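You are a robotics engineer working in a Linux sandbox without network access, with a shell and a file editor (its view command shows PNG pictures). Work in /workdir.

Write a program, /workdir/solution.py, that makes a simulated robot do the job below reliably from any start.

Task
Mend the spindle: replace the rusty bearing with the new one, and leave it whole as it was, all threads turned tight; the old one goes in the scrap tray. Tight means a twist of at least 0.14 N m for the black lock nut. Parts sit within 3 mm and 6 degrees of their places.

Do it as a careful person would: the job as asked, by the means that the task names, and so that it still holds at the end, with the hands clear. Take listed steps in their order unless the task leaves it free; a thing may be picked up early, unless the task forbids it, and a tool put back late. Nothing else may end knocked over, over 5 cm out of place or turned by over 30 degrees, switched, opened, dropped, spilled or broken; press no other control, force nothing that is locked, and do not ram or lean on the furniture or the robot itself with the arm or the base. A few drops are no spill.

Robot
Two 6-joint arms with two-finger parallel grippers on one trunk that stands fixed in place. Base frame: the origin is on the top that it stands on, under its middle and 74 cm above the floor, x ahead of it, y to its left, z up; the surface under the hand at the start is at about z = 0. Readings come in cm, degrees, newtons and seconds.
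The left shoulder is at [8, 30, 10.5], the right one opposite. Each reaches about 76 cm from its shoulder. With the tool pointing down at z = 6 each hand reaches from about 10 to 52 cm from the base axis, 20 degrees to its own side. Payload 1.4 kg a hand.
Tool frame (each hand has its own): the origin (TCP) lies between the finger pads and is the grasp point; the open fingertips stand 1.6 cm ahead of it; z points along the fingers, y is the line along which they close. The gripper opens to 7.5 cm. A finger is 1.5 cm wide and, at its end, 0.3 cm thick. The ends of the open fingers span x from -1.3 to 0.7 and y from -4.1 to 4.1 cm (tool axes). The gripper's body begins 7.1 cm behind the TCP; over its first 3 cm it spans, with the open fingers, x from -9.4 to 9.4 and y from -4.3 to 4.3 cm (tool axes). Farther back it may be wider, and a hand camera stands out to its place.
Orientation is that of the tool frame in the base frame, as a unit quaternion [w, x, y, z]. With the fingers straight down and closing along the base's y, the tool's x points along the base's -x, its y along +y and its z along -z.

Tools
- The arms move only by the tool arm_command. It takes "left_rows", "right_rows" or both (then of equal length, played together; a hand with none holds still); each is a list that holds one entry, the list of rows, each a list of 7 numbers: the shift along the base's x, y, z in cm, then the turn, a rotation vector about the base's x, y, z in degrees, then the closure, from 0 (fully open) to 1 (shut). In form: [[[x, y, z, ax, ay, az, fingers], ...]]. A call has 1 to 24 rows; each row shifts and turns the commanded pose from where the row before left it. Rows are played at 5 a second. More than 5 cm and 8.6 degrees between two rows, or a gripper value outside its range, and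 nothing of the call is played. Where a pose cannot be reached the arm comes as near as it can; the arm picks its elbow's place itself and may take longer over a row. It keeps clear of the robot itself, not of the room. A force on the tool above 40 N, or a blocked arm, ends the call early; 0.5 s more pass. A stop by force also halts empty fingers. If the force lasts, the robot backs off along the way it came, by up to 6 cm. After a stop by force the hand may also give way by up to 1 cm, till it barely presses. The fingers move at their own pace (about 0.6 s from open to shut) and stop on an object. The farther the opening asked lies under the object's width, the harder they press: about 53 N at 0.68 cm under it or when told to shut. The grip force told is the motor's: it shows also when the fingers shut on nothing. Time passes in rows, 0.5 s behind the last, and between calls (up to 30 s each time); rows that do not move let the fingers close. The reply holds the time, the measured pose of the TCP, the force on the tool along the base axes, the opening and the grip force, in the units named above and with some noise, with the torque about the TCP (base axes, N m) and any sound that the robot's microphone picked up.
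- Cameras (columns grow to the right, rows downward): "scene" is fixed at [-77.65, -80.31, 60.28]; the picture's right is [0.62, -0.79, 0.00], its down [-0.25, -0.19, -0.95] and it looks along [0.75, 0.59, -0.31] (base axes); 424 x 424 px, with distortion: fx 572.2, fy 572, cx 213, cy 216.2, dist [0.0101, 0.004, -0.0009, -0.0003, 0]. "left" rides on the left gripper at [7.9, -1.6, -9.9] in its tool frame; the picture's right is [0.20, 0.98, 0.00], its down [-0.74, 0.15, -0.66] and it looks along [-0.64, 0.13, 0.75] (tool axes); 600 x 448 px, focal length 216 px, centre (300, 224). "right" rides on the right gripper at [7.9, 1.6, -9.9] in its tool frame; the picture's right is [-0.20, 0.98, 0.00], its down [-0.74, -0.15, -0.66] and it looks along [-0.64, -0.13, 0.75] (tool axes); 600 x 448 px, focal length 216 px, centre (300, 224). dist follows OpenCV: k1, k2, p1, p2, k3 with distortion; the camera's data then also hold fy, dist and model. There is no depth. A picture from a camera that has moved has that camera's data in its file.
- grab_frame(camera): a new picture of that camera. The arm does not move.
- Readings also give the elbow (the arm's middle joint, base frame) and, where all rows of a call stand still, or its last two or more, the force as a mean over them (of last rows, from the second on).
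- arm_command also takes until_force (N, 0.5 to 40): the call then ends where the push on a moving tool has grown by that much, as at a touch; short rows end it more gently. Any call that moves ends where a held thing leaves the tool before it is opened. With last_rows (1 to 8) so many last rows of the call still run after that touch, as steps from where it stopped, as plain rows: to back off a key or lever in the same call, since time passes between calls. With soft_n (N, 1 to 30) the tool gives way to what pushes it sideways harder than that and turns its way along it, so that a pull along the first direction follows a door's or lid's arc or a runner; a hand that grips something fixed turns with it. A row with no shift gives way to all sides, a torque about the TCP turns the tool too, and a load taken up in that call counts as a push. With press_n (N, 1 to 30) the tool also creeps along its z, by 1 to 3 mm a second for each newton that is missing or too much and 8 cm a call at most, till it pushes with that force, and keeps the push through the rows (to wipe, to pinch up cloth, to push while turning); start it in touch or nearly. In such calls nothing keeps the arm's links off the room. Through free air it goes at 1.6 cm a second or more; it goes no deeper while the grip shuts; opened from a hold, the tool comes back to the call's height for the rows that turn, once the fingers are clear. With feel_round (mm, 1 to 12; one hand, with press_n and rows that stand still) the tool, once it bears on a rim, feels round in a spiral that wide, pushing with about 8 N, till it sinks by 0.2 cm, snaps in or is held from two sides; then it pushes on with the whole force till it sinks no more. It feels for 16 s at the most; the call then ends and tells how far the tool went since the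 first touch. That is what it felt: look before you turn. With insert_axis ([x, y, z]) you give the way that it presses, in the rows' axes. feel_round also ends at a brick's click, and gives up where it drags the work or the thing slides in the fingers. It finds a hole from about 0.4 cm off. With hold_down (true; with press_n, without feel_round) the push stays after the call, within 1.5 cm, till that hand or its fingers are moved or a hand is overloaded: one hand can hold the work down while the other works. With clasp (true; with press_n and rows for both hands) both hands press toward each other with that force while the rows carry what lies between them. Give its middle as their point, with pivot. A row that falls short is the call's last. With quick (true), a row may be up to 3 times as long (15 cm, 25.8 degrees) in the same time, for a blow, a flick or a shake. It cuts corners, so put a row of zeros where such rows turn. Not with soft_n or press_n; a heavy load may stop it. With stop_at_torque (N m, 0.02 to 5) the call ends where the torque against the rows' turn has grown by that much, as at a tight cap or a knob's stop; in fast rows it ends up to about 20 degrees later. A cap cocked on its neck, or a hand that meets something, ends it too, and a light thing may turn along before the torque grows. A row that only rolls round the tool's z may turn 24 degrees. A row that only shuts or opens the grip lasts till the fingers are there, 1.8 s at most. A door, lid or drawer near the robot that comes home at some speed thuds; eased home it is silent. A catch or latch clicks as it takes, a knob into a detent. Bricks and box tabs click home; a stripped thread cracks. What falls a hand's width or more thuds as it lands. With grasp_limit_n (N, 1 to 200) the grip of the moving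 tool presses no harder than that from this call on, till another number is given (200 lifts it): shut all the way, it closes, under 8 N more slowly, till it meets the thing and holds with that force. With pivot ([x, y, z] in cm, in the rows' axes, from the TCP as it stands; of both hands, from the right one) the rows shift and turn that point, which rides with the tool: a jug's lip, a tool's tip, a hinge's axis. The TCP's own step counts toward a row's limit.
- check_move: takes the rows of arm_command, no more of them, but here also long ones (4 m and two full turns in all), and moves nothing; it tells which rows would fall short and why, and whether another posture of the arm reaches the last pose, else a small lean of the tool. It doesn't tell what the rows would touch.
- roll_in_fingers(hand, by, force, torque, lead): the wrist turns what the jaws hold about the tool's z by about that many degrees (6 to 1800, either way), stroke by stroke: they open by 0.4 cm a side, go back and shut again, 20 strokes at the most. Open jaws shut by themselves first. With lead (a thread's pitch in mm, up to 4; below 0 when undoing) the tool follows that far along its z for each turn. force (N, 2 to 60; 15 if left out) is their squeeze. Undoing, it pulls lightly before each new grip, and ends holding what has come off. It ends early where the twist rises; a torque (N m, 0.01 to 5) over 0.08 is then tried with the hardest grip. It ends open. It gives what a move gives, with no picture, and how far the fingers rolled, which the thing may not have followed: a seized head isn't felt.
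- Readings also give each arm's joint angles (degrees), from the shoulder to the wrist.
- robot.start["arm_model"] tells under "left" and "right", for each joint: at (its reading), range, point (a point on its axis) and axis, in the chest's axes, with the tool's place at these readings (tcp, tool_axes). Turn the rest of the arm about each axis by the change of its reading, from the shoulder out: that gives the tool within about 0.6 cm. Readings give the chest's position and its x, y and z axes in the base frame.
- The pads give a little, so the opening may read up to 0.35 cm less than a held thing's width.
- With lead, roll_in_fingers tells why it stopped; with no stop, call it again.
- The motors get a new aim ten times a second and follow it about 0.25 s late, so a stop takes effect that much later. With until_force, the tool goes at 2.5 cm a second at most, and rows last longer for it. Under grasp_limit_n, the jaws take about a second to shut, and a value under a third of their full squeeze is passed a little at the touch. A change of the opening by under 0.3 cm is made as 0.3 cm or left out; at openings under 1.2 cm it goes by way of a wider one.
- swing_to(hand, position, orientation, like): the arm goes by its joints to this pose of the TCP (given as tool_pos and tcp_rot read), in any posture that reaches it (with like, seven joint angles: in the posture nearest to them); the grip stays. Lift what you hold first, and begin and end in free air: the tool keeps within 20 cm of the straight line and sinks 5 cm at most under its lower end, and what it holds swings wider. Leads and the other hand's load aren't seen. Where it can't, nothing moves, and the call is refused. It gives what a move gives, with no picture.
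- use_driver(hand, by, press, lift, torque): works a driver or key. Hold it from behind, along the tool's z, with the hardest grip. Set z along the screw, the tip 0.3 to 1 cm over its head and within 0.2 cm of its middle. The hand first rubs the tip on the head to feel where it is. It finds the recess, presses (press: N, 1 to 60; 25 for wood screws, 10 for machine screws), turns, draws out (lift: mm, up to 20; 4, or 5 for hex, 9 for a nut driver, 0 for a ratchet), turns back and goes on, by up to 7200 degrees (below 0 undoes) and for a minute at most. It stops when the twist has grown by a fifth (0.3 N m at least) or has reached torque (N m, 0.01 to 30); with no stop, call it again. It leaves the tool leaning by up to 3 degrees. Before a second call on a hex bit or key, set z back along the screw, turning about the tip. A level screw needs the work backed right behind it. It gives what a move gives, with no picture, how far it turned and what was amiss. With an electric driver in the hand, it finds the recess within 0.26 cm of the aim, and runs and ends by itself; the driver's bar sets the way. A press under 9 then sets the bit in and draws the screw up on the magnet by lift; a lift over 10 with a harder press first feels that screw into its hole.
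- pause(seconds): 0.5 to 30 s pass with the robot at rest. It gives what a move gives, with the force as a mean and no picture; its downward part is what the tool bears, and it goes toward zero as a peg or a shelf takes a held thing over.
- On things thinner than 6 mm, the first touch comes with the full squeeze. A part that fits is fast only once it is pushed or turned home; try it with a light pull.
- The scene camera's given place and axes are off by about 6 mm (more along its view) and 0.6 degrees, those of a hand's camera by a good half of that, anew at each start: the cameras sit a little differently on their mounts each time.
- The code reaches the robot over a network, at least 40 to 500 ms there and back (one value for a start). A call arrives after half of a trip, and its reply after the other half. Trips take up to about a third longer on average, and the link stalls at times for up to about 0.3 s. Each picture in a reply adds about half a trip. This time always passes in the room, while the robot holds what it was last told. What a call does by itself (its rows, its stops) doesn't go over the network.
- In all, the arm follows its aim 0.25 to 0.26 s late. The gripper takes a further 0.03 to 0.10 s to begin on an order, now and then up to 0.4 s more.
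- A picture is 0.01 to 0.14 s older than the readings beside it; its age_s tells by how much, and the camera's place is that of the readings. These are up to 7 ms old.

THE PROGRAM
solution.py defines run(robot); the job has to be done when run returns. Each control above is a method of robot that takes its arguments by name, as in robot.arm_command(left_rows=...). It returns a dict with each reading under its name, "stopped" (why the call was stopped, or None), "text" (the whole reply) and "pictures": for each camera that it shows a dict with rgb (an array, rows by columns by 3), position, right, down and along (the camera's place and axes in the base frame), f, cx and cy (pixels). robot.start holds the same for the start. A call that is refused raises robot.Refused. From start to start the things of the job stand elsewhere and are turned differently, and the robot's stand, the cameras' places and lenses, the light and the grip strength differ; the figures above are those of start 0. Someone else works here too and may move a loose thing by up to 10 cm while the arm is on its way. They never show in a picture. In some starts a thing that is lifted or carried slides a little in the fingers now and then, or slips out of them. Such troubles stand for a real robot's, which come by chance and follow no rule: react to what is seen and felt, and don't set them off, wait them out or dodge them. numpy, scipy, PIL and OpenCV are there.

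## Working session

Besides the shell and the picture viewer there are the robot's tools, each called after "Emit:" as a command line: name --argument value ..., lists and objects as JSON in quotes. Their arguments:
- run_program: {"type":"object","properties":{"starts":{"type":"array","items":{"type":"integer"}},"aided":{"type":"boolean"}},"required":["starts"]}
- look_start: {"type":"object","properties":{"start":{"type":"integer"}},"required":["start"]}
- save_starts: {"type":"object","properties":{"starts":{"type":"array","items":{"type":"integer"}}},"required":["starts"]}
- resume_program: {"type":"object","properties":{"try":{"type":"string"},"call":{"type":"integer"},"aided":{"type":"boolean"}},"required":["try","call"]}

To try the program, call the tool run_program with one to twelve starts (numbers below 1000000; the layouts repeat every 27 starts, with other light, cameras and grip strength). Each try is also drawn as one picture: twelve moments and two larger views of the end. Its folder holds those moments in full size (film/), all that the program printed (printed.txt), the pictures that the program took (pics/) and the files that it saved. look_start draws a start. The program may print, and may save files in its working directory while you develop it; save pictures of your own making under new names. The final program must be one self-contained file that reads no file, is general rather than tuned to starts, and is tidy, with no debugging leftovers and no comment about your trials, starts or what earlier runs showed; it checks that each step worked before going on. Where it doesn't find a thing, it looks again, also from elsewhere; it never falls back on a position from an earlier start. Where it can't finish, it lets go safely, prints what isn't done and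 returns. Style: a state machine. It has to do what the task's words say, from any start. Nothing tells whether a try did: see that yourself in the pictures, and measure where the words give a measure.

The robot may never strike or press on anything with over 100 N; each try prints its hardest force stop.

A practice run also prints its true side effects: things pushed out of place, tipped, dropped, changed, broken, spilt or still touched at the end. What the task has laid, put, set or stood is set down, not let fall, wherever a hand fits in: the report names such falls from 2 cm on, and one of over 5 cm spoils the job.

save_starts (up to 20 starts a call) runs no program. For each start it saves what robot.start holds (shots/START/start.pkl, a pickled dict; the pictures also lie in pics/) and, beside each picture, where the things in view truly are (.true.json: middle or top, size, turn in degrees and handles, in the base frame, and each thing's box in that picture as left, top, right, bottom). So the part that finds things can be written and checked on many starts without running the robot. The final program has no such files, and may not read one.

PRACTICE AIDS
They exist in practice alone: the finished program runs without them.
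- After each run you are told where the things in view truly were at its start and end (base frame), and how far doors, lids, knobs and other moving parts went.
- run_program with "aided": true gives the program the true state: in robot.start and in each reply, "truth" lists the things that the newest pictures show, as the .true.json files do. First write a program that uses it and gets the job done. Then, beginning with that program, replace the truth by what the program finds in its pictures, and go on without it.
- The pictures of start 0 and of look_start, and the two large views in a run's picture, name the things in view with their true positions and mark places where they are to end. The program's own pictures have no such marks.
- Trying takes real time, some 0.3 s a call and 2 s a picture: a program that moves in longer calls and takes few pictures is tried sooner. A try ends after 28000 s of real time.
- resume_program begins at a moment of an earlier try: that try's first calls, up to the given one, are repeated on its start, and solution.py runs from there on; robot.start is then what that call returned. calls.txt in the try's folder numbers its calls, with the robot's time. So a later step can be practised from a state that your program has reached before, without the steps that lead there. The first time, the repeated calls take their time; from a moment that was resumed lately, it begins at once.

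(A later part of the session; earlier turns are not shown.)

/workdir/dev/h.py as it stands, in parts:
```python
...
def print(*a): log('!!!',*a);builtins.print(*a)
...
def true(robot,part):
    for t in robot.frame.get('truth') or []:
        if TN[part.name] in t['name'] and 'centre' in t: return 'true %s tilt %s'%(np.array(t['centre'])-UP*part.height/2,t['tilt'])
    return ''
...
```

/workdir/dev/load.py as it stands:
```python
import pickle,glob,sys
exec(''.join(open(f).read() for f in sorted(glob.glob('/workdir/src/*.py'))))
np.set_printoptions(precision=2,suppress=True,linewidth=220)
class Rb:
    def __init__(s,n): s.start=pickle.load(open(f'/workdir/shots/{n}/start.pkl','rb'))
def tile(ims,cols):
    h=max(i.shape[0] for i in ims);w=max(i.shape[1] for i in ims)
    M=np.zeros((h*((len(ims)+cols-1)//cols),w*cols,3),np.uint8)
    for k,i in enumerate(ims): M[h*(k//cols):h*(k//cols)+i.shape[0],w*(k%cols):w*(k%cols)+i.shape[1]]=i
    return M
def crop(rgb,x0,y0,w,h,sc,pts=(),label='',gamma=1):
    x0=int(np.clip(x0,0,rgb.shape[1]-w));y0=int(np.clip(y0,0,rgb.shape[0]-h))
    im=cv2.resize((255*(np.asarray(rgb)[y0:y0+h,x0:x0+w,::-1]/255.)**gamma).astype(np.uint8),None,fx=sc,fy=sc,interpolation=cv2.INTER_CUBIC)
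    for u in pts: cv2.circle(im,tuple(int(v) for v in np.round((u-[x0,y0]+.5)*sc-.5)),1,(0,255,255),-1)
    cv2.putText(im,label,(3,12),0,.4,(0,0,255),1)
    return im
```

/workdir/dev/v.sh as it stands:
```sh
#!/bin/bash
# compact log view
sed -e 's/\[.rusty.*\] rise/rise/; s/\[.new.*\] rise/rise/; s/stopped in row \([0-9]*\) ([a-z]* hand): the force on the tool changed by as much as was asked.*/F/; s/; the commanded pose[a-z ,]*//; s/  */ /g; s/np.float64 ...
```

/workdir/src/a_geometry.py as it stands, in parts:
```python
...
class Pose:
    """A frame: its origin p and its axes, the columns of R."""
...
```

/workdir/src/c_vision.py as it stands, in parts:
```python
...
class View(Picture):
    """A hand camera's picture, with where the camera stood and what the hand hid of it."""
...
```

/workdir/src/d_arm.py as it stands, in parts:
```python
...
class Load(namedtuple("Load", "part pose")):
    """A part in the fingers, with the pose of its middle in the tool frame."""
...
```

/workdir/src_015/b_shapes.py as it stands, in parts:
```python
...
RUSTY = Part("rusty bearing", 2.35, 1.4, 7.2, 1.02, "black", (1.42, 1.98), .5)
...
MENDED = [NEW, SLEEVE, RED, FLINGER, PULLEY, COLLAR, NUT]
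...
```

```bash
cd /workdir; for s in 3 17; do bash dev/v.sh runs/016_start$s/log.txt | awk '/== take_off/{c++} c>=2 && c<=3' | cut -c1-175; done; for s in 7 24; do echo "--- $s"; bash dev/v.sh runs/016_start$s/log.txt | head -32 | cut -c1-170; done; grep -h "lag6" runs/016_start{1,2,4,11,20,23,27}/log.txt | awk '$NF>0.3' | cut -c1-170
```

```text
== take_off call 84 t 185.4 left rise 0.00 load None cpu 6
 spindle 86 True sup 0.72/650 [-0.02 0.07 -0.05 0.28 -0.03 -0.41] S [14.47 5.26 -0.43]
 shaft 86 thrust collar [0. 0. 13.7] rate 0.65 true [14. 5. 13.7] tilt 0
 slide 87 True 15 miss [0.17 0.23 -0.01] tcp-S [-0. 0.72 16.72] lag [0. -0.31 0.06] F [0.2 -1.9 2.1] w 4.67/0
 spindle 88 True sup 0.71/663 [0.05 0.05 -0.07 0.18 -0.14 -0.13] S [14.47 5.27 -0.43]
 settle 89 1 miss [-0.11 0.08 -0.11]
 slide 90 True 12 miss [0. -0.01 -0.03] tcp-S [-0.17 0.48 15.41] lag [0.1 -0.19 0.09] F [1.3 -1. 1.3] w 4.67/1
 settle 90 0 miss [0. -0.01 -0.03]
!!! take_off: the fingers missed the thrust collar
== recover call 92 t 198.7 left rise 0.00 load None cpu 6
 slide 94 True 25 miss [0.01 0.06 -0.15] tcp-S [-0.08 0.6 19.15] lag [-0.06 -0.09 0.2] F [-1.1 3. -2.7] w 5.42/0
== take_off call 94 t 202.8 left rise 0.00 load None cpu 6
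 spindle 96 True sup 0.70/653 [-0.01 0.02 -0.08 0.2 -0.21 -0.29] S [14.48 5.27 -0.45]
 shaft 96 thrust collar [0. 0. 13.7] rate 0.61 true [14. 5. 13.7] tilt 0
 slide 97 True 15 miss [0.04 -0.07 0.17] tcp-S [-0.13 0.43 16.91] lag [-0.09 -0.25 0.04] F [0.8 -2.7 3.2] w 4.73/0
 spindle 98 True sup 0.69/655 [0.03 0.06 -0.06 0.15 -0.09 -0.03] S [14.48 5.28 -0.45]
 settle 99 1 miss [0.02 0.03 0.01]
 slide 100 True 12 miss [0.03 -0.04 0.01] tcp-S [-0.14 0.46 15.45] lag [-0.09 -0.25 0.07] F [1.1 -3. 2.8] w 4.73/0
 settle 100 0 miss [0.03 -0.04 0.01]
!!! take_off: the fingers missed the thrust collar
== recover call 102 t 212.7 left rise 0.00 load None cpu 6
 slide 104 True 25 miss [-0.04 0.1 -0.13] tcp-S [-0.2 0.55 19.17] lag [-0.11 -0.16 0.19] F [-0.7 2.7 -3.5] w 5.41/0
== take_off call 91 t 188.6 left rise 0.00 load None cpu 4
 spindle 93 True sup 0.71/612 [0.05 -0.03 -0.09 0.13 -0.06 -0.06] S [14.75 -5.28 0.82]
 shaft 93 thrust collar [0. 0. 13.6] rate 0.64 true [14. -5. 13.7] tilt 0
 slide 94 True 15 miss [-0.14 -0.07 0.35] tcp-S [-0.27 0.43 17.09] lag [0.2 0.08 -0.26] F [-0.4 -2.6 2.2] w 4.65/0
 spindle 95 True sup 0.71/627 [-0.04 -0.02 -0.08 0.07 -0.07 -0.19] S [14.75 -5.28 0.82]
 settle 96 1 miss [-0.01 -0.17 0.05]
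 slide 97 True 12 miss [-0.01 -0.14 0.13] tcp-S [-0.14 0.36 15.57] lag [0.08 0.14 0.04] F [1.1 -5.1 2.3] w 4.65/0
 settle 99 2 miss [-0. -0.07 -0.01]
!!! take_off: the fingers missed the thrust collar
== recover call 101 t 202.9 left rise 0.00 load None cpu 4
 slide 103 True 25 miss [0.05 0.06 0.14] tcp-S [-0.07 0.51 19.44] lag [0.02 -0.02 -0.17] F [-1.3 4.5 -4.3] w 5.42/0
== take_off call 103 t 206.6 left rise 0.00 load None cpu 5
 spindle 105 True sup 0.73/613 [0.09 -0.01 -0.07 0.11 -0.21 0.05] S [14.75 -5.29 0.81]
 shaft 105 thrust collar [-0.08 0.08 13.7] rate 0.67 true [14. -5. 13.7] tilt 0
 slide 106 True 15 miss [0.01 -0.23 0.03] tcp-S [-0.12 0.28 16.77] lag [-0.08 0.04 0.38] F [1. -3.8 2.7] w 4.72/0
 spindle 107 True sup 0.73/624 [0.01 -0.02 -0.09 -0.02 -0. -0.05] S [14.75 -5.29 0.81]
 settle 108 1 miss [-0.02 -0.01 -0.25]
 slide 109 True 12 miss [0.09 0. 0.07] tcp-S [-0.03 0.51 15.51] lag [0.19 0.09 0.34] F [0.5 -3.9 2.7] w 4.72/0
 settle 109 0 miss [0.09 0. 0.07]
!!! take_off: the fingers missed the thrust collar
== recover call 111 t 215.1 left rise 0.00 load None cpu 5
 slide 113 True 25 miss [0.05 0.11 -0.09] tcp-S [0.01 0.6 19.21] lag [0.15 -0.03 0.05] F [-0.6 -0.4 1.] w 5.42/0
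--- 7
 mount left True
 mount right True
== retract call 0 t 0.0 left rise 0.00 load None cpu 1
== find_spindle call 2 t 5.0 left rise 0.00 load None cpu 1
frame keys ['stopped', 'text', 'taken', 'truth', 'pictures']
 spindle 4 False sup 0.13/775 [-0.1 -0.54 0.24 -0.29 0.75 0.47] S [15.9 8.46 60.]
 spindle 4 False sup 0.24/825 [3.63 -1.95 -0.13 1.04 0.13 -6.22] S [-2.1 -5.54 0.]
 spindle 4 False sup 0.16/449 [-0.54 1.18 0.03 0.6 -0.49 -1.42] S [41.9 26.46 75.]
 spindle 7 True sup 0.71/761 [5.66 -7.88 0.07 3.32 -0.2 30.28] S [13.51 -12.61 1.02]
== calibrate call 7 t 14.7 right rise 0.00 load None cpu 1
 spindle 9 False sup 0.18/681 [0.04 -0.01 -0.01 -0.03 -0.08 -0.07] S [13.51 -12.61 1.02]
 spindle 11 False sup 0.18/746 [0.02 0.06 -0.06 0.07 -0.14 -0.07] S [13.51 -12.61 1.02]
 spindle 13 False sup 0.13/618 [0.02 -0.02 0. 0.16 0.02 -0.02] S [13.51 -12.61 1.02]
 spindle 15 False sup 0.23/745 [-0.36 -0.01 0.12 -0.53 1.28 0.31] S [13.51 -12.61 1.02]
!!! calibrate: the right arm could not be calibrated
== recover call 15 t 23.1 right rise 0.00 load None cpu 2
 slide 17 True 25 miss [-0. -0. 0.01] tcp-S [0.26 -2.33 19.92] lag [-0.03 -0.01 0.16] F [-3.2 -0.9 -3.7] w 7.51/0
== calibrate call 17 t 25.8 right rise 0.00 load None cpu 2
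 spindle 19 False sup 0.19/687 [0.05 -0.03 0.02 -0.15 -0.14 -0.16] S [13.51 -12.61 1.02]
 spindle 21 False sup 0.22/747 [-0.01 -0.02 0.02 -0.02 0.02 -0.17] S [13.51 -12.61 1.02]
 spindle 23 False sup 0.14/624 [-0.01 0. 0.05 0.28 0.07 -0.09] S [13.51 -12.61 1.02]
 spindle 25 False sup 0.24/747 [-0.39 -0.04 0.16 -0.74 1.25 0.29] S [13.51 -12.61 1.02]
!!! calibrate: the right arm could not be calibrated
== recover call 25 t 34.7 right rise 0.00 load None cpu 2
 slide 27 True 25 miss [-0. -0. 0.01] tcp-S [0.29 -2.33 19.89] lag [-0.06 -0.02 0.19] F [-1.8 -0.4 -1.8] w 7.51/0
== calibrate call 27 t 37.4 right rise 0.00 load None cpu 2
 spindle 29 False sup 0.19/689 [0.05 -0.07 0.04 -0.13 -0.1 -0.12] S [13.51 -12.61 1.02]
 spindle 31 False sup 0.26/743 [-0.02 -0.05 0.05 -0.02 0.03 -0.15] S [13.51 -12.61 1.02]
 spindle 33 False sup 0.13/622 [-0.04 0.11 -0. 0.29 0.08 -0.03] S [13.51 -12.61 1.02]
 spindle 35 False sup 0.23/747 [-0.38 -0. 0.16 -0.72 1.28 0.31] S [13.51 -12.61 1.02]
!!! calibrate: the right arm could not be calibrated
== recover call 35 t 46.3 right rise 0.00 load None cpu 2
--- 24
 mount left True
 mount right True
== retract call 0 t 0.0 left rise 0.00 load None cpu 0
== find_spindle call 2 t 5.7 left rise 0.00 load None cpu 1
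frame keys ['stopped', 'text', 'taken', 'truth', 'pictures']
 spindle 4 False sup 0.15/869 [0.04 -3.59 -0.17 3.31 -0.66 2.68] S [39.6 21.65 15.]
 spindle 4 False sup 0.13/832 [2.5 -1.79 0.18 -1.03 3.65 2.61] S [34.6 22.65 -75.]
 spindle 7 False sup 0.18/818 [-2.87 -1.16 0.07 -0.75 -2.23 -4.34] S [1.4 2.41 0.]
 spindle 7 False sup 0.12/813 [0.1 0.16 0.11 1.74 0.48 -3.63] S [31.4 -15.59 -45.]
 spindle 7 False sup 0.21/812 [-1.81 1.96 -0.31 1.24 1.32 -3.53] S [12.4 -6.59 45.]
 spindle 10 False sup 0.15/834 [-0.64 -2.29 0.05 1.24 -2.25 1.25] S [40.84 35.13 -75.]
 spindle 10 True sup 0.58/815 [3.93 2.74 -0.18 -2.29 -2.84 -12.62] S [13.35 -4.81 -3.64]
== calibrate call 10 t 22.8 left rise 0.00 load None cpu 2
 spindle 12 False sup 0.03/831 [-0.26 0.24 -0.02 0.01 0.13 -0.15] S [13.35 -4.81 -3.64]
 spindle 14 False sup 0.05/764 [0. 0.02 -0. 0.03 0.04 0.01] S [13.35 -4.81 -3.64]
 spindle 16 False sup 0.03/585 [0.06 0.05 -0.01 0.15 -0.07 0.03] S [13.35 -4.81 -3.64]
 spindle 18 False sup 0.03/755 [0.06 -0.02 0.05 -0.06 0.01 -0.01] S [13.35 -4.81 -3.64]
!!! calibrate: the left arm could not be calibrated
== recover call 18 t 35.7 left rise 0.00 load None cpu 2
 slide 20 True 25 miss [0.09 0.05 0.04] tcp-S [-1.75 3.62 20.48] lag [-0.59 -1.01 -0.38] F [1.8 4. 0.7] w 7.47/0
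== calibrate call 20 t 39.4 left rise 0.00 load None cpu 2
 spindle 22 False sup 0.08/831 [0.11 -0.05 0.01 -0.08 -0.03 0.11] S [13.35 -4.81 -3.64]
 spindle 24 False sup 0.06/745 [0.07 -0. 0.01 0.04 0.03 -0.02] S [13.35 -4.81 -3.64]
 spindle 26 False sup 0.00/563 [0. 0. 0. 0. 0. 0.] S [13.35 -4.81 -3.64]
 spindle 28 False sup 0.02/739 [0.08 0.01 0.02 0.06 0.04 0.04] S [13.35 -4.81 -3.64]
!!! calibrate: the left arm could not be calibrated
== recover call 28 t 51.6 left rise 0.00 load None cpu 2
 slide 30 True 25 miss [0.07 0.02 0.03] tcp-S [-1.68 3.09 20.76] lag [-0.59 -0.85 -0.58] F [2.1 6. -0.6] w 7.47/0
== calibrate call 30 t 55.1 left rise 0.00 load None cpu 2
 spindle 32 False sup 0.06/830 [0.08 -0.02 0.01 -0.06 -0.08 0.07] S [13.35 -4.81 -3.64]
 spindle 34 False sup 0.04/751 [0.02 -0.08 -0.03 -0.09 -0.01 -0.01] S [13.35 -4.81 -3.64]
 spindle 36 False sup 0.00/557 [-0.13 0.02 0. 0.06 0.06 -0.02] S [13.35 -4.81 -3.64]
   release tcp-S [ 0.07 -0.19 15.74] lag [-0.07  0.18  0.05] F [-1.  -3.4  0.6] w 3.67/54 lag6 4.0 Tz 0.45
   release tcp-S [ 0.04 -0.12 15.75] lag [-0.04  0.12  0.05] F [-1.8 -4.   0.6] w 3.57/54 lag6 4.2 Tz 0.6
   release tcp-S [ 0.03 -0.04 15.76] lag [-0.03  0.03  0.13] F [-1.  -3.7  0.7] w 3.60/48 lag6 4.3 Tz 0.64
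   release tcp-S [-0.04  0.11 15.83] lag [ 0.04 -0.1  -0.03] F [-1.6  3.   0.2] w 3.62/53 lag6 -3.3 Tz 0.54
   release tcp-S [-0.05  0.28 15.83] lag [ 0.05 -0.28  0.02] F [-0.9  5.  -0.2] w 3.58/52 lag6 -3.9 Tz 0.54
   release tcp-S [-0.05  0.11 15.86] lag [ 0.05 -0.11 -0.06] F [-1.2  4.4 -3.7] w 3.57/46 lag6 -2.9 Tz 0.5
   release tcp-S [-0.1   0.08 15.82] lag [ 0.1  -0.09 -0.02] F [-0.2 -1.1 -0.6] w 3.59/47 lag6 2.4 Tz 0.46
```

View /workdir/runs/016_start24/film.png

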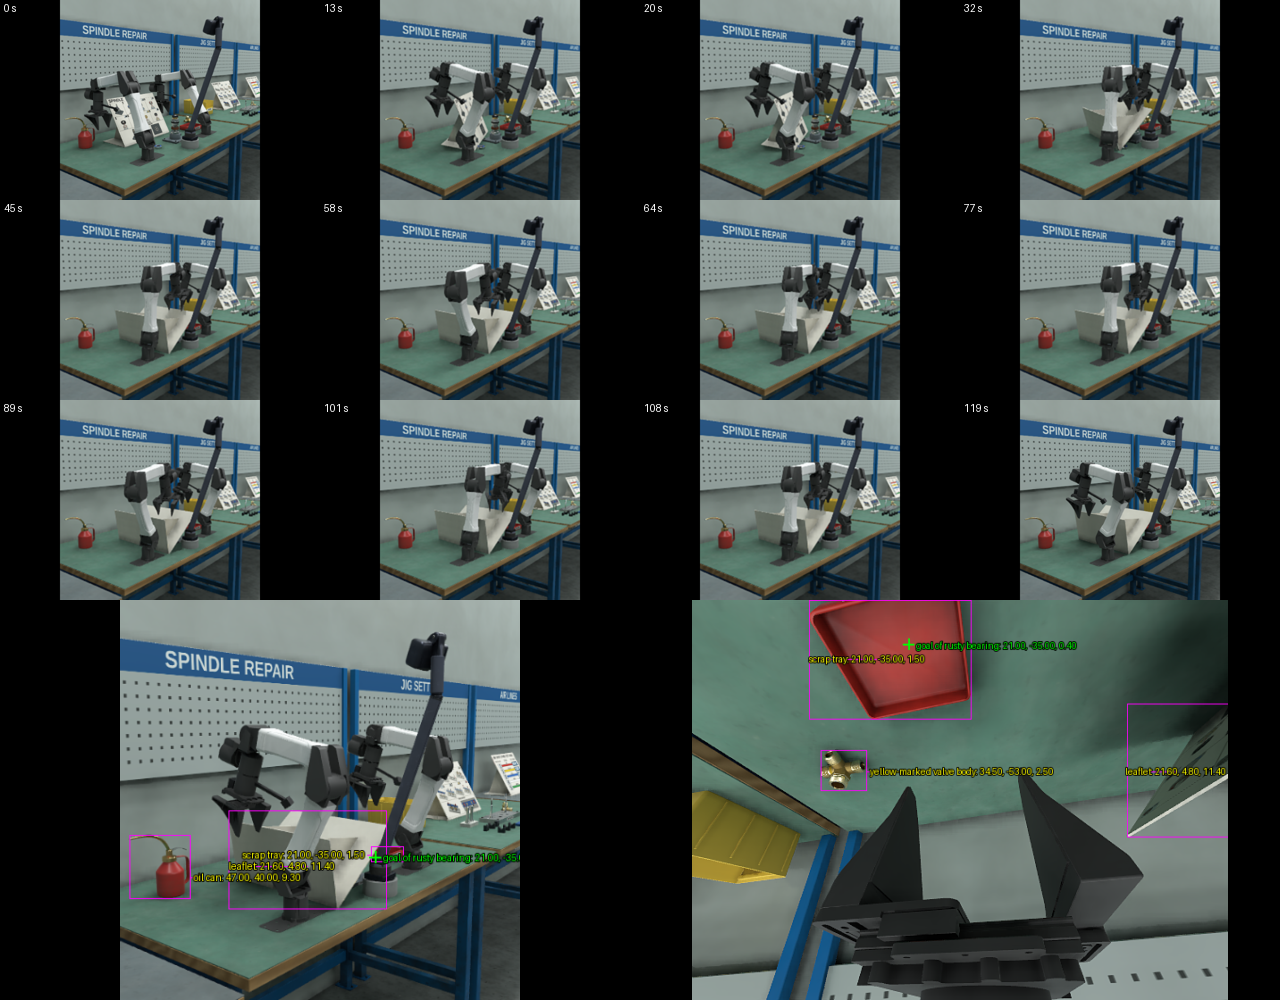

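```bash
cd /workdir && head -12 runs/016_start24/calls.txt | cut -c1-200; ls runs/016_start24/film runs/016_start24/pics | head -30; cat > dev/vw.py <<'EOF'
exec(open('/workdir/dev/load.py').read())
def views(d):
    out=[]
    with open(f'/workdir/runs/{d}/views.pkl','rb') as f:
        while True:
            try: e=pickle.load(f)
            except EOFError: break
            e['pic']['rgb']=cv2.imdecode(e['pic']['rgb'],1);out.append(e)
    return out
PARTS={p.name:p for p in MENDED+[RUSTY]}
def mkview(e):
    load=e['load'] and Load(PARTS[e['load'][0]],Pose(*e['load'][1:]))
    return View(e['pic'],Pose(*e['cam']),Pose(*e['mount']),e['w'],load)
if __name__=='__main__' and len(sys.argv)>2:
    vs=views(sys.argv[1]);ns=[int(a) for a in sys.argv[2:]]
    cv2.imwrite('/tmp/v.png',tile([crop(e['pic']['rgb'],0,0,600,448,1,label='%d %s %s'%(e['n'],e['hand'],e['state'])) for e in vs if e['n'] in ns],2 if len(ns)<5 else 3))
EOF
python3 dev/vw.py 016_start24 4 7 10 12
python3 - <<'EOF'
import pickle,json,glob
for n in range(27):
    s=pickle.load(open(f'/workdir/shots/{n}/start.pkl','rb'))
    lf=None
    for f in glob.glob(f'/workdir/shots/{n}/pics/*.true.json'):
        d=json.load(open(f))
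        for t in (d if isinstance(d,list) else d.get('things',d)):
            if isinstance(t,dict) and t['name']=='leaflet': lf=t
    print(n,s['left_tool_pos'],s['right_tool_pos'],{k:v for k,v in lf.items() if k not in('name','box')} if lf else None)
EOF
```

```text
1 2.9 s arm_command
2 5.7 s arm_command
3 8.9 s arm_command
4 9.2 s grab_frame
5 13.0 s arm_command
6 16.2 s arm_command
7 16.5 s grab_frame
8 20.4 s arm_command
9 22.8 s arm_command
10 23.1 s grab_frame
11 26.1 s arm_command
12 26.4 s grab_frame
runs/016_start24/film:
00_0s.png
01_13s.png
02_20s.png
03_32s.png
04_45s.png
05_58s.png
06_64s.png
07_77s.png
08_89s.png
09_101s.png
10_108s.png
11_119s.png

runs/016_start24/pics:
000_left.json
000_left.png
000_right.json
000_right.png
000_scene.json
000_scene.png
005_left.json
005_left.png
009_right.json
009_right.png
013_left.json
013_left.png
016_left.json
016_left.png
018_left.json
0 [39.73, 29.38, 12.0] [29.79, -24.23, 12.57] {'centre': [44.6, -13.8, 13.3], 'size': [42.0, 19.3, 26.5], 'yaw': -106.0, 'tilt': 0, 'foot_top_z': [0.0, 26.5]}
1 [39.38, 29.57, 12.56] [30.57, -29.49, 12.62] {'centre': [45.0, -8.4, 13.3], 'size': [42.0, 19.3, 26.5], 'yaw': -102.0, 'tilt': 0, 'foot_top_z': [0.0, 26.5]}
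2 [30.66, 29.46, 12.82] [39.84, -29.49, 12.08] {'centre': [43.7, 6.1, 13.3], 'size': [42.0, 19.3, 26.5], 'yaw': -95.0, 'tilt': 0, 'foot_top_z': [0.0, 26.5]}
3 [39.8, 29.53, 12.03] [30.77, -29.59, 12.56] {'centre': [40.8, -3.0, 13.3], 'size': [42.0, 19.3, 26.5], 'yaw': -82.0, 'tilt': 0, 'foot_top_z': [0.0, 26.5]}
4 [30.8, 29.53, 12.31] [30.63, -29.55, 12.67] {'centre': [42.8, -10.8, 13.3], 'size': [42.0, 19.3, 26.5], 'yaw': -81.0, 'tilt': 0, 'foot_top_z': [0.0, 26.5]}
5 [39.73, 29.41, 11.54] [39.88, -29.47, 12.08] {'centre': [45.5, 0.4, 13.3], 'size': [42.0, 19.3, 26.5], 'yaw': -92.0, 'tilt': 0, 'foot_top_z': [0.0, 26.5]}
6 [39.67, 29.47, 12.03] [30.73, -29.58, 12.56] {'centre': [45.5, -4.2, 13.3], 'size': [42.0, 19.3, 26.5], 'yaw': -82.0, 'tilt': 0, 'foot_top_z': [0.0, 26.5]}
7 [30.86, 29.5, 12.31] [39.49, -29.5, 12.7] {'centre': [47.7, -4.0, 13.3], 'size': [42.0, 19.3, 26.5], 'yaw': -79.0, 'tilt': 0, 'foot_top_z': [0.0, 26.5]}
8 [39.88, 29.5, 11.56] [40.03, -29.47, 12.02] {'centre': [46.6, -3.9, 13.3], 'size': [42.0, 19.3, 26.5], 'yaw': -79.0, 'tilt': 0, 'foot_top_z': [0.0, 26.5]}
9 [30.67, 29.48, 12.75] [39.83, -29.41, 12.05] {'centre': [41.5, 3.0, 13.3], 'size': [42.0, 19.3, 26.5], 'yaw': -94.0, 'tilt': 0, 'foot_top_z': [0.0, 26.5]}
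10 [39.67, 29.51, 12.77] [30.75, -29.52, 12.52] {'centre': [45.3, -4.5, 13.3], 'size': [42.0, 19.3, 26.5], 'yaw': -83.0, 'tilt': 0, 'foot_top_z': [0.0, 26.5]}
11 [39.73, 29.44, 12.1] [30.62, -29.53, 12.57] {'centre': [46.7, -3.8, 13.3], 'size': [42.0, 19.3, 26.5], 'yaw': -97.0, 'tilt': 0, 'foot_top_z': [0.0, 26.5]}
12 [30.61, 29.49, 12.72] [39.97, -29.51, 12.0] {'centre': [44.9, 17.0, 13.3], 'size': [42.0, 19.3, 26.5], 'yaw': -92.0, 'tilt': 0, 'foot_top_z': [0.0, 26.5]}
13 [39.71, 29.46, 12.01] [29.54, -37.48, 12.53] {'centre': [42.0, -5.2, 13.3], 'size': [42.0, 19.3, 26.5], 'yaw': -100.0, 'tilt': 0, 'foot_top_z': [0.0, 26.5]}
14 [39.28, 29.45, 12.58] [30.13, -29.55, 12.79] {'centre': [45.0, -3.7, 13.3], 'size': [42.0, 19.3, 26.5], 'yaw': -89.0, 'tilt': 0, 'foot_top_z': [0.0, 26.5]}
15 [39.8, 29.43, 11.57] [39.85, -29.54, 12.07] {'centre': [44.7, 0.4, 13.3], 'size': [42.0, 19.3, 26.5], 'yaw': -90.0, 'tilt': 0, 'foot_top_z': [0.0, 26.5]}
16 [39.85, 29.5, 11.53] [39.77, -29.54, 12.05] {'centre': [47.4, -0.3, 13.3], 'size': [42.0, 19.3, 26.5], 'yaw': -92.0, 'tilt': 0, 'foot_top_z': [0.0, 26.5]}
17 [39.73, 29.39, 12.12] [39.94, -30.08, 12.6] {'centre': [33.3, -2.7, 13.3], 'size': [42.0, 19.3, 26.5], 'yaw': -89.0, 'tilt': 0, 'foot_top_z': [0.0, 26.5]}
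18 [39.67, 29.53, 12.02] [30.68, -29.5, 12.54] {'centre': [46.2, -9.5, 13.3], 'size': [42.0, 19.3, 26.5], 'yaw': -82.0, 'tilt': 0, 'foot_top_z': [0.0, 26.5]}
19 [39.61, 29.55, 12.04] [30.71, -29.48, 12.56] {'centre': [46.3, -3.9, 13.3], 'size': [42.0, 19.3, 26.5], 'yaw': -96.0, 'tilt': 0, 'foot_top_z': [0.0, 26.5]}
20 [39.94, 29.55, 10.69] [30.07, -29.58, 12.76] {'centre': [44.7, -6.6, 13.3], 'size': [42.0, 19.3, 26.5], 'yaw': -78.0, 'tilt': 0, 'foot_top_z': [0.0, 26.5]}
21 [39.78, 29.47, 12.64] [39.95, -29.48, 11.97] {'centre': [46.4, 9.0, 13.3], 'size': [42.0, 19.3, 26.5], 'yaw': -102.0, 'tilt': 0, 'foot_top_z': [0.0, 26.5]}
22 [30.6, 29.49, 12.86] [39.81, -29.43, 12.1] {'centre': [41.6, 13.9, 13.3], 'size': [42.0, 19.3, 26.5], 'yaw': -93.0, 'tilt': 0, 'foot_top_z': [0.0, 26.5]}
23 [39.88, 29.43, 11.56] [39.76, -29.48, 12.13] {'centre': [43.2, 0.3, 13.3], 'size': [42.0, 19.3, 26.5], 'yaw': -83.0, 'tilt': 0, 'foot_top_z': [0.0, 26.5]}
24 [39.68, 29.79, 11.91] [39.8, -29.58, 12.06] {'centre': [37.5, 3.3, 13.3], 'size': [42.0, 19.3, 26.5], 'yaw': -90.0, 'tilt': 0, 'foot_top_z': [0.0, 26.5]}
25 [30.11, 29.5, 14.76] [39.89, -29.41, 12.07] {'centre': [41.6, 14.6, 13.3], 'size': [42.0, 19.3, 26.5], 'yaw': -99.0, 'tilt': 0, 'foot_top_z': [0.0, 26.5]}
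26 [39.82, 29.44, 11.76] [30.73, -29.55, 12.29] {'centre': [44.9, -17.1, 13.3], 'size': [42.0, 19.3, 26.5], 'yaw': -101.0, 'tilt': 0, 'foot_top_z': [0.0, 26.5]}
```

View /tmp/v.png

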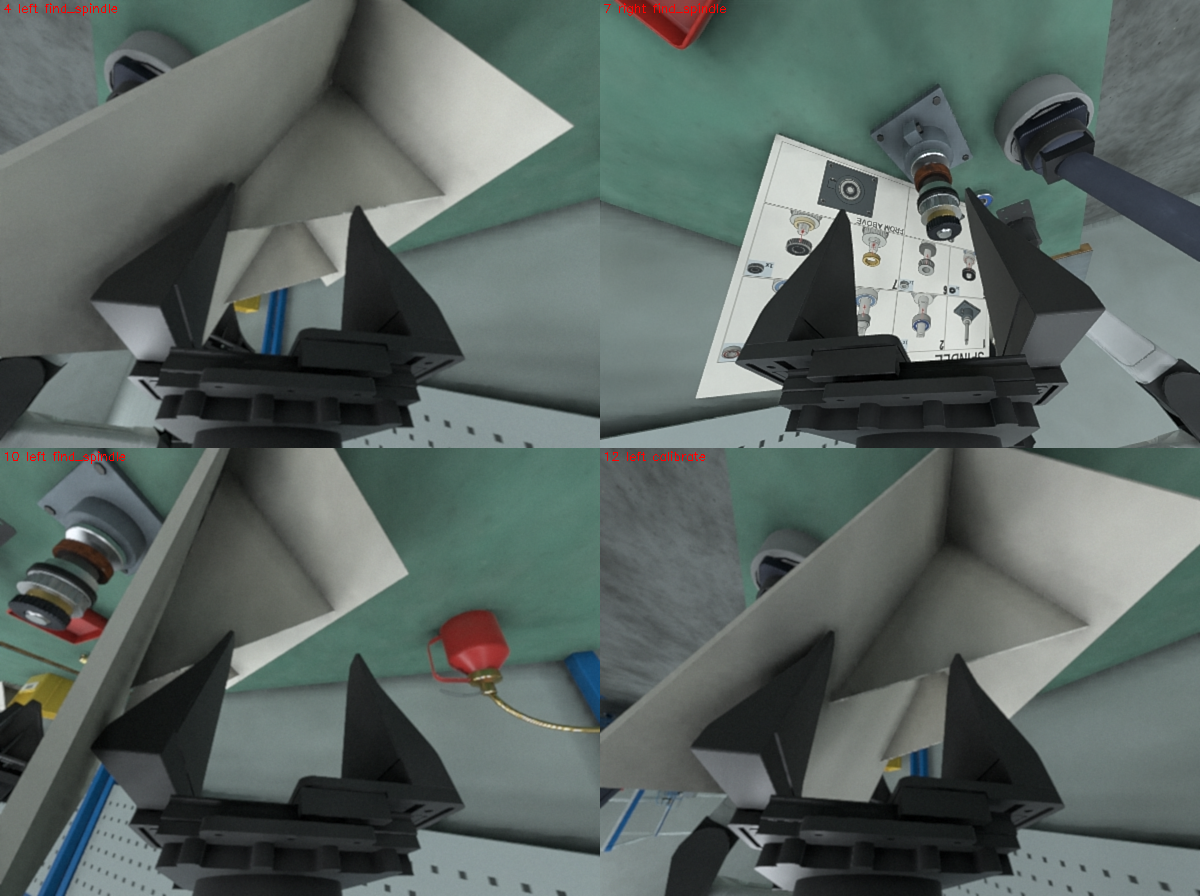

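```bash
cd /workdir && python3 - <<'EOF'
exec(open('/workdir/dev/load.py').read())
a=cv2.imread('runs/016_start24/film/00_0s.png');b=cv2.imread('runs/016_start24/pics/000_left.png');c=cv2.imread('runs/016_start17/pics/000_left.png');d=cv2.imread('runs/016_start24/film/01_13s.png')
print(a.shape)
f=lambda i:cv2.resize(i,None,fx=448/i.shape[0],fy=448/i.shape[0])
cv2.imwrite('/tmp/v.png',tile([f(a),b,f(d),c],2))
EOF
```

```text
(400, 640, 3)
```

View /tmp/v.png

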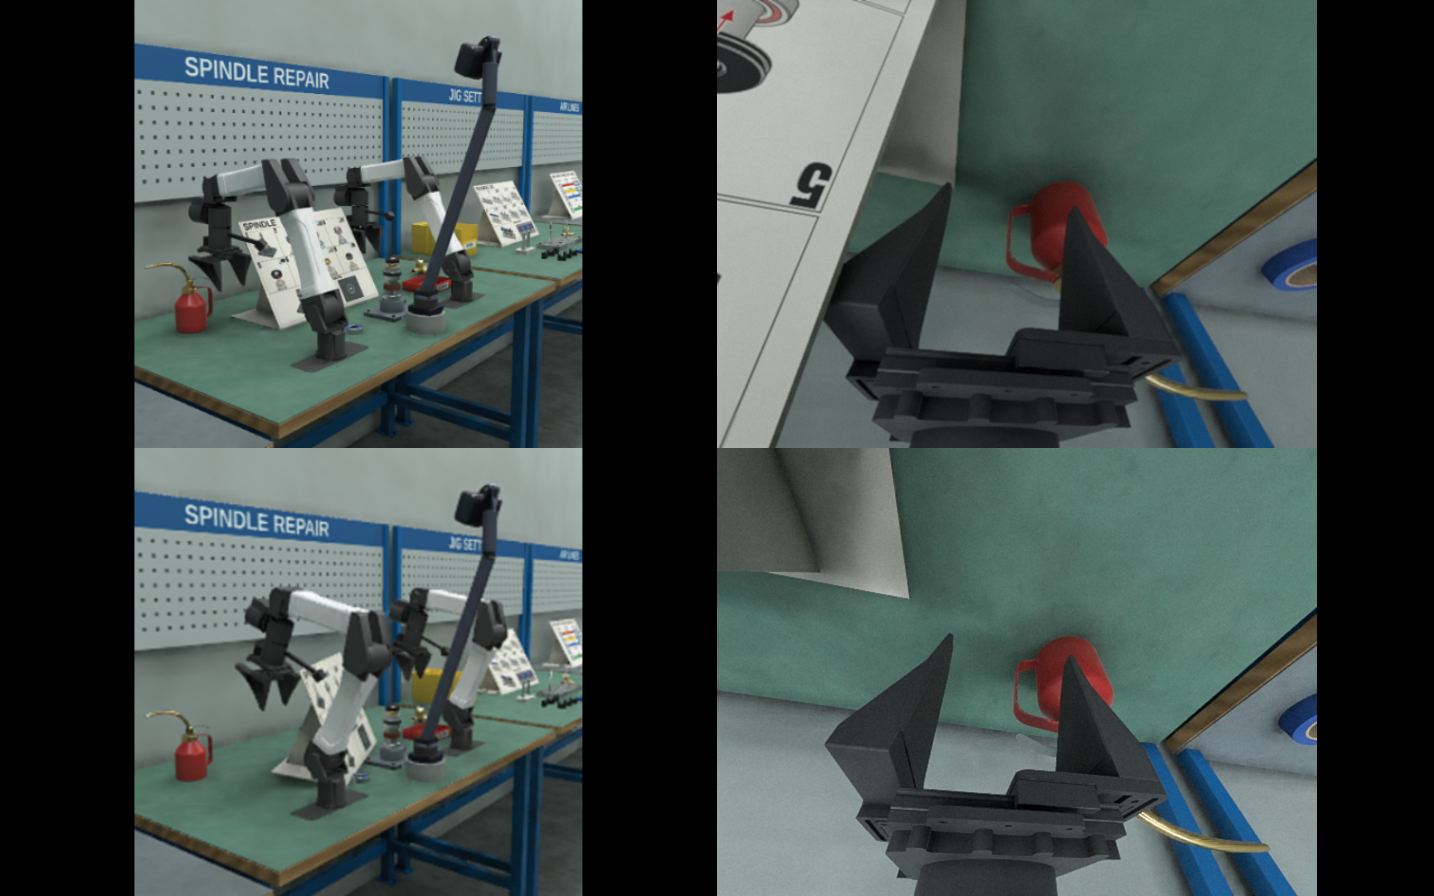

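```bash
cd /workdir && for s in 1 2 4 11 27; do echo "--- $s"; bash dev/v.sh runs/016_start$s/log.txt | grep -v "missed the thrust" | grep -B5 -A7 '^!!! [a-z]' | cut -c1-200; done; python3 dev/vw.py 016_start7 4 7
```

```text
--- 1
 slide 196 True 12 miss [0.05 0.14 -0.26] tcp-S [-0.08 0.65 11.53] lag [-0.14 -0.16 -0.22] F [-0.7 -1.5 1.8] w 5.72/0
 settle 199 3 miss [-0.04 -0.12 0.06]
 grip red bearing dw -0.20 [0.21 0. 1.33] pitch 25.4
 STOP 201 stopped in row 5 (left hand): the held thing left the tool[]
 slide 201 False 14 miss [-0.04 0.07 -3.95] load-S [-0.04 0.07 13.15] lag [0. 0. 0.] F [0.1 0.9 0.6] w 3.12/0
!!! take_off: the red bearing has left the fingers
== recover call 201 t 396.3 left rise 0.00 load red bearing cpu 8
 slide 203 True 25 miss [-0. 0.03 0.01] tcp-S [-0.14 0.47 19.31] lag [-0. -0.02 -0.07] F [-1.1 3.2 -3.8] w 3.92/0
== find_part call 203 t 400.7 left rise 0.00 load None cpu 9
 spindle 206 True sup 0.69/518 [0.02 -0.02 0.03 -0.08 -0.05 0.06] S [15.36 -5.07 -0.72]
 shaft 206 red bearing [0. 0. 9.9] rate 0.79 true [14. -5. 10.] tilt 0
== take_off call 206 t 403.3 left rise -0.10 load None cpu 9
 spindle 208 True sup 0.71/536 [0.01 0.03 -0.01 0.11 0.02 0.03] S [15.36 -5.07 -0.73]
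--
 tray [21.26 -35.75 0.66] -0 sup 0.92/178 [21.0, -35.0, 1.5]
 plan (array([0. , 0. , 0.4]), (-20.0)) call 280
 held 282 True rate 0.66 sup 0.74/176 [-0.01 -0. 0.01 -0.17] p [0.03 -0.03 1.51] pitch 23.0 load [21.21 -35.64 10.05] lag [0.09 -0.16 -0.08] F [4.4 2.4 2.6] w 4.49/50 true [20.8 -34.8 10.1] tilt 2
 tray [21. -36.08 0.21] 0 sup 0.88/88 [21.0, -35.0, 1.5]
 held 284 True rate 0.68 sup 0.70/176 [0.02 0. -0.01 0.09] p [0.02 -0.03 1.53] pitch 23.1 load [20.92 -36.13 5.06] lag [0.16 0.04 -0.03] F [2.2 0.9 1.3] w 4.49/49 true [20.5 -35.3 5.1] tilt 2
!!! scrap: the scrap tray was not where it had been
== recover call 284 t 543.8 right [] rise 0.00 load rusty bearing cpu 16
 slide 285 True 25 miss [-0.01 0. -0.01] load [20.91 -36.13 5.05] lag [0.17 0.04 -0.02] F [2.2 1.3 1.1] w 4.49/50
== scrap call 285 t 546.2 right [] rise 0.00 load rusty bearing cpu 16
 tray [21.22 -35.71 0.67] 0 sup 0.92/178 [21.0, -35.0, 1.5]
 plan (array([0. , 0. , 0.4]), (-20.0)) call 289
 held 291 True rate 0.67 sup 0.72/176 [-0.02 -0. 0.01 -0.04] p [0.04 -0.03 1.51] pitch 23.1 load [21.21 -35.66 10.04] lag [0.04 -0.1 -0.06] F [1.8 -0.5 1.] w 4.49/50 true [20.7 -34.8 10.1] tilt 2
 tray [21.02 -36.08 0.2] 0 sup 0.88/88 [21.0, -35.0, 1.5]
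--- 2
 match 210 rusty bearing [20.5 -35.44 0.18] from [20.5 -35.4 0.24] rate 0.85 sup 0.81/190 true [20.9 -34.8 0.4] tilt 0
== pick call 210 t 429.2 right [] rise 0.00 load None cpu 12
 plan (25, (95.0)) call 220
 match 222 new bearing [5.2 15.22 0.12] from [5.09 14.73 -0.2] rate 0.82 sup 0.74/191 true [5.1 15.5 0.] tilt 0
 match 224 new bearing None from [5.2 15.22 0.12] rate 0.06 sup 0.74/191 true [-0.9 15.6 0.] tilt 0
!!! pick: the new bearing is not where it was
== recover call 224 t 445.2 left [] rise 0.00 load None cpu 13
 slide 226 True 25 miss [0.01 -0. -0.] tcp [4.66 14.46 5.5] lag [-0.02 0.78 -0.56] F [-2.5 -0.9 2.2] w 7.30/0
== find_part call 226 t 448.7 left [] rise 0.00 load None cpu 13
 match 228 new bearing [-0.76 15.19 0.16] from [-0.3 15.52 0.] rate 0.83 sup 0.78/144 true [-0.9 15.6 0.] tilt 0
== pick call 228 t 450.5 left [] rise 0.00 load None cpu 13
 plan (25, (20.0)) call 231
 match 233 new bearing [-1.02 14.72 0.23] from [-0.76 15.19 0.16] rate 0.86 sup 0.74/191 true [-0.9 15.6 0.] tilt 0
--- 4
 shaft 263 new bearing [0. 0. 7.15] rate 0.82 true [14. -10. 7.2] tilt 0
== pick call 263 t 471.1 left rise 0.00 load None cpu 13
 plan (25, (0.0)) call 264
 match 267 spacer sleeve [36.65 21.71 -0.37] from [36.61 21.5 -0.31] rate 0.78 sup 0.71/90 true [37.6 20. 0.] tilt 0
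 match 269 spacer sleeve None from [36.65 21.71 -0.37] rate 0.04 sup 0.71/90 true [46.8 18.5 0.] tilt 0
!!! pick: the spacer sleeve is not where it was
== recover call 269 t 479.8 left rise 0.00 load None cpu 14
 slide 271 True 25 miss [0.16 -0.01 -0.17] tcp [36.4 21.89 4.83] lag [-0.07 0.03 0.61] F [0. -0.4 -2.] w 5.58/0
== find_part call 271 t 483.1 left rise 0.00 load None cpu 14
 match 273 spacer sleeve [45.82 20.33 -0.41] from [45.43 20.35 0.] rate 0.73 sup 0.77/90 true [46.8 18.5 0.] tilt 0
== pick call 273 t 484.8 left rise 0.00 load None cpu 14
 plan (25, (0.0)) call 274
 match 276 spacer sleeve [45.88 20.49 -0.52] from [45.82 20.33 -0.41] rate 0.74 sup 0.70/90 true [46.8 18.5 0.] tilt 0
--- 11
 shaft 375 toothed pulley [0. 0.08 12.15] rate 0.85 true [14. 5. 12.1] tilt 0
== pick call 375 t 603.7 left rise 0.00 load None cpu 19
 plan (25, (0.0)) call 376
 match 378 thrust collar [28.47 9.21 0.04] from [28.56 9.06 0.01] rate 0.89 sup 0.78/88 true [28.2 9.5 0.] tilt 0
 match 380 thrust collar None from [28.47 9.21 0.04] rate 0.03 sup 0.78/88 true [31.7 0.9 0.] tilt 0
!!! pick: the thrust collar is not where it was
== recover call 380 t 609.7 left rise 0.00 load None cpu 19
 slide 382 True 25 miss [-0.18 0.05 -0.37] tcp [27.8 9.54 4.63] lag [0.18 -0.17 0.8] F [0. 0.9 -2.9] w 5.78/0
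== find_part call 382 t 612.9 left rise 0.00 load None cpu 19
 match 384 thrust collar [31.77 0.45 -0.07] from [31.48 0.4 0.] rate 0.87 sup 0.89/89 true [31.7 0.9 0.] tilt 0
== pick call 384 t 614.5 left rise 0.00 load None cpu 19
 plan (25, (0.0)) call 385
 match 387 thrust collar [31.74 0.4 0.16] from [31.77 0.45 -0.07] rate 0.90 sup 0.75/89 true [31.7 0.9 0.] tilt 0
--- 27
 slide 218 True 12 miss [0.26 -0.22 -0.27] tcp [24.36 20.75 1.82] lag [-0.38 0.27 -0.08] F [-0.1 0.4 1.9] w 6.51/0
 settle 220 2 miss [-0. -0.03 -0.11]
 grip new bearing dw -0.19 [0.11 0. 1.46] pitch 25.3
 STOP 222 stopped in row 5 (left hand): the held thing left the tool[]
 slide 222 False None miss [0.36 -0.16 0.02] load [25. 20.64 2.98] lag [0. 0. 0.] F [0.8 0.9 -2.4] w 3.61/0
!!! pick: the new bearing has left the fingers
== recover call 222 t 432.5 left [] rise 0.00 load new bearing cpu 11
 slide 224 True 25 miss [0. -0. 0.] tcp [24.46 20.75 5.03] lag [-0.01 -0.04 0.01] F [-0.5 -0.1 0.1] w 4.42/0
== find_part call 224 t 435.6 left [] rise 0.00 load None cpu 11
 match 226 new bearing [24.74 21.3 -0.] from [24.55 21.38 0.] rate 0.84 sup 0.87/191 true [24.3 21.4 0.] tilt 0
== pick call 226 t 437.4 left [] rise 0.00 load None cpu 12
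 plan (25, (20.0)) call 229
 match 231 new bearing [24.74 21.33 -0.04] from [24.74 21.3 -0.] rate 0.83 sup 0.86/191 true [24.3 21.4 0.] tilt 0
```

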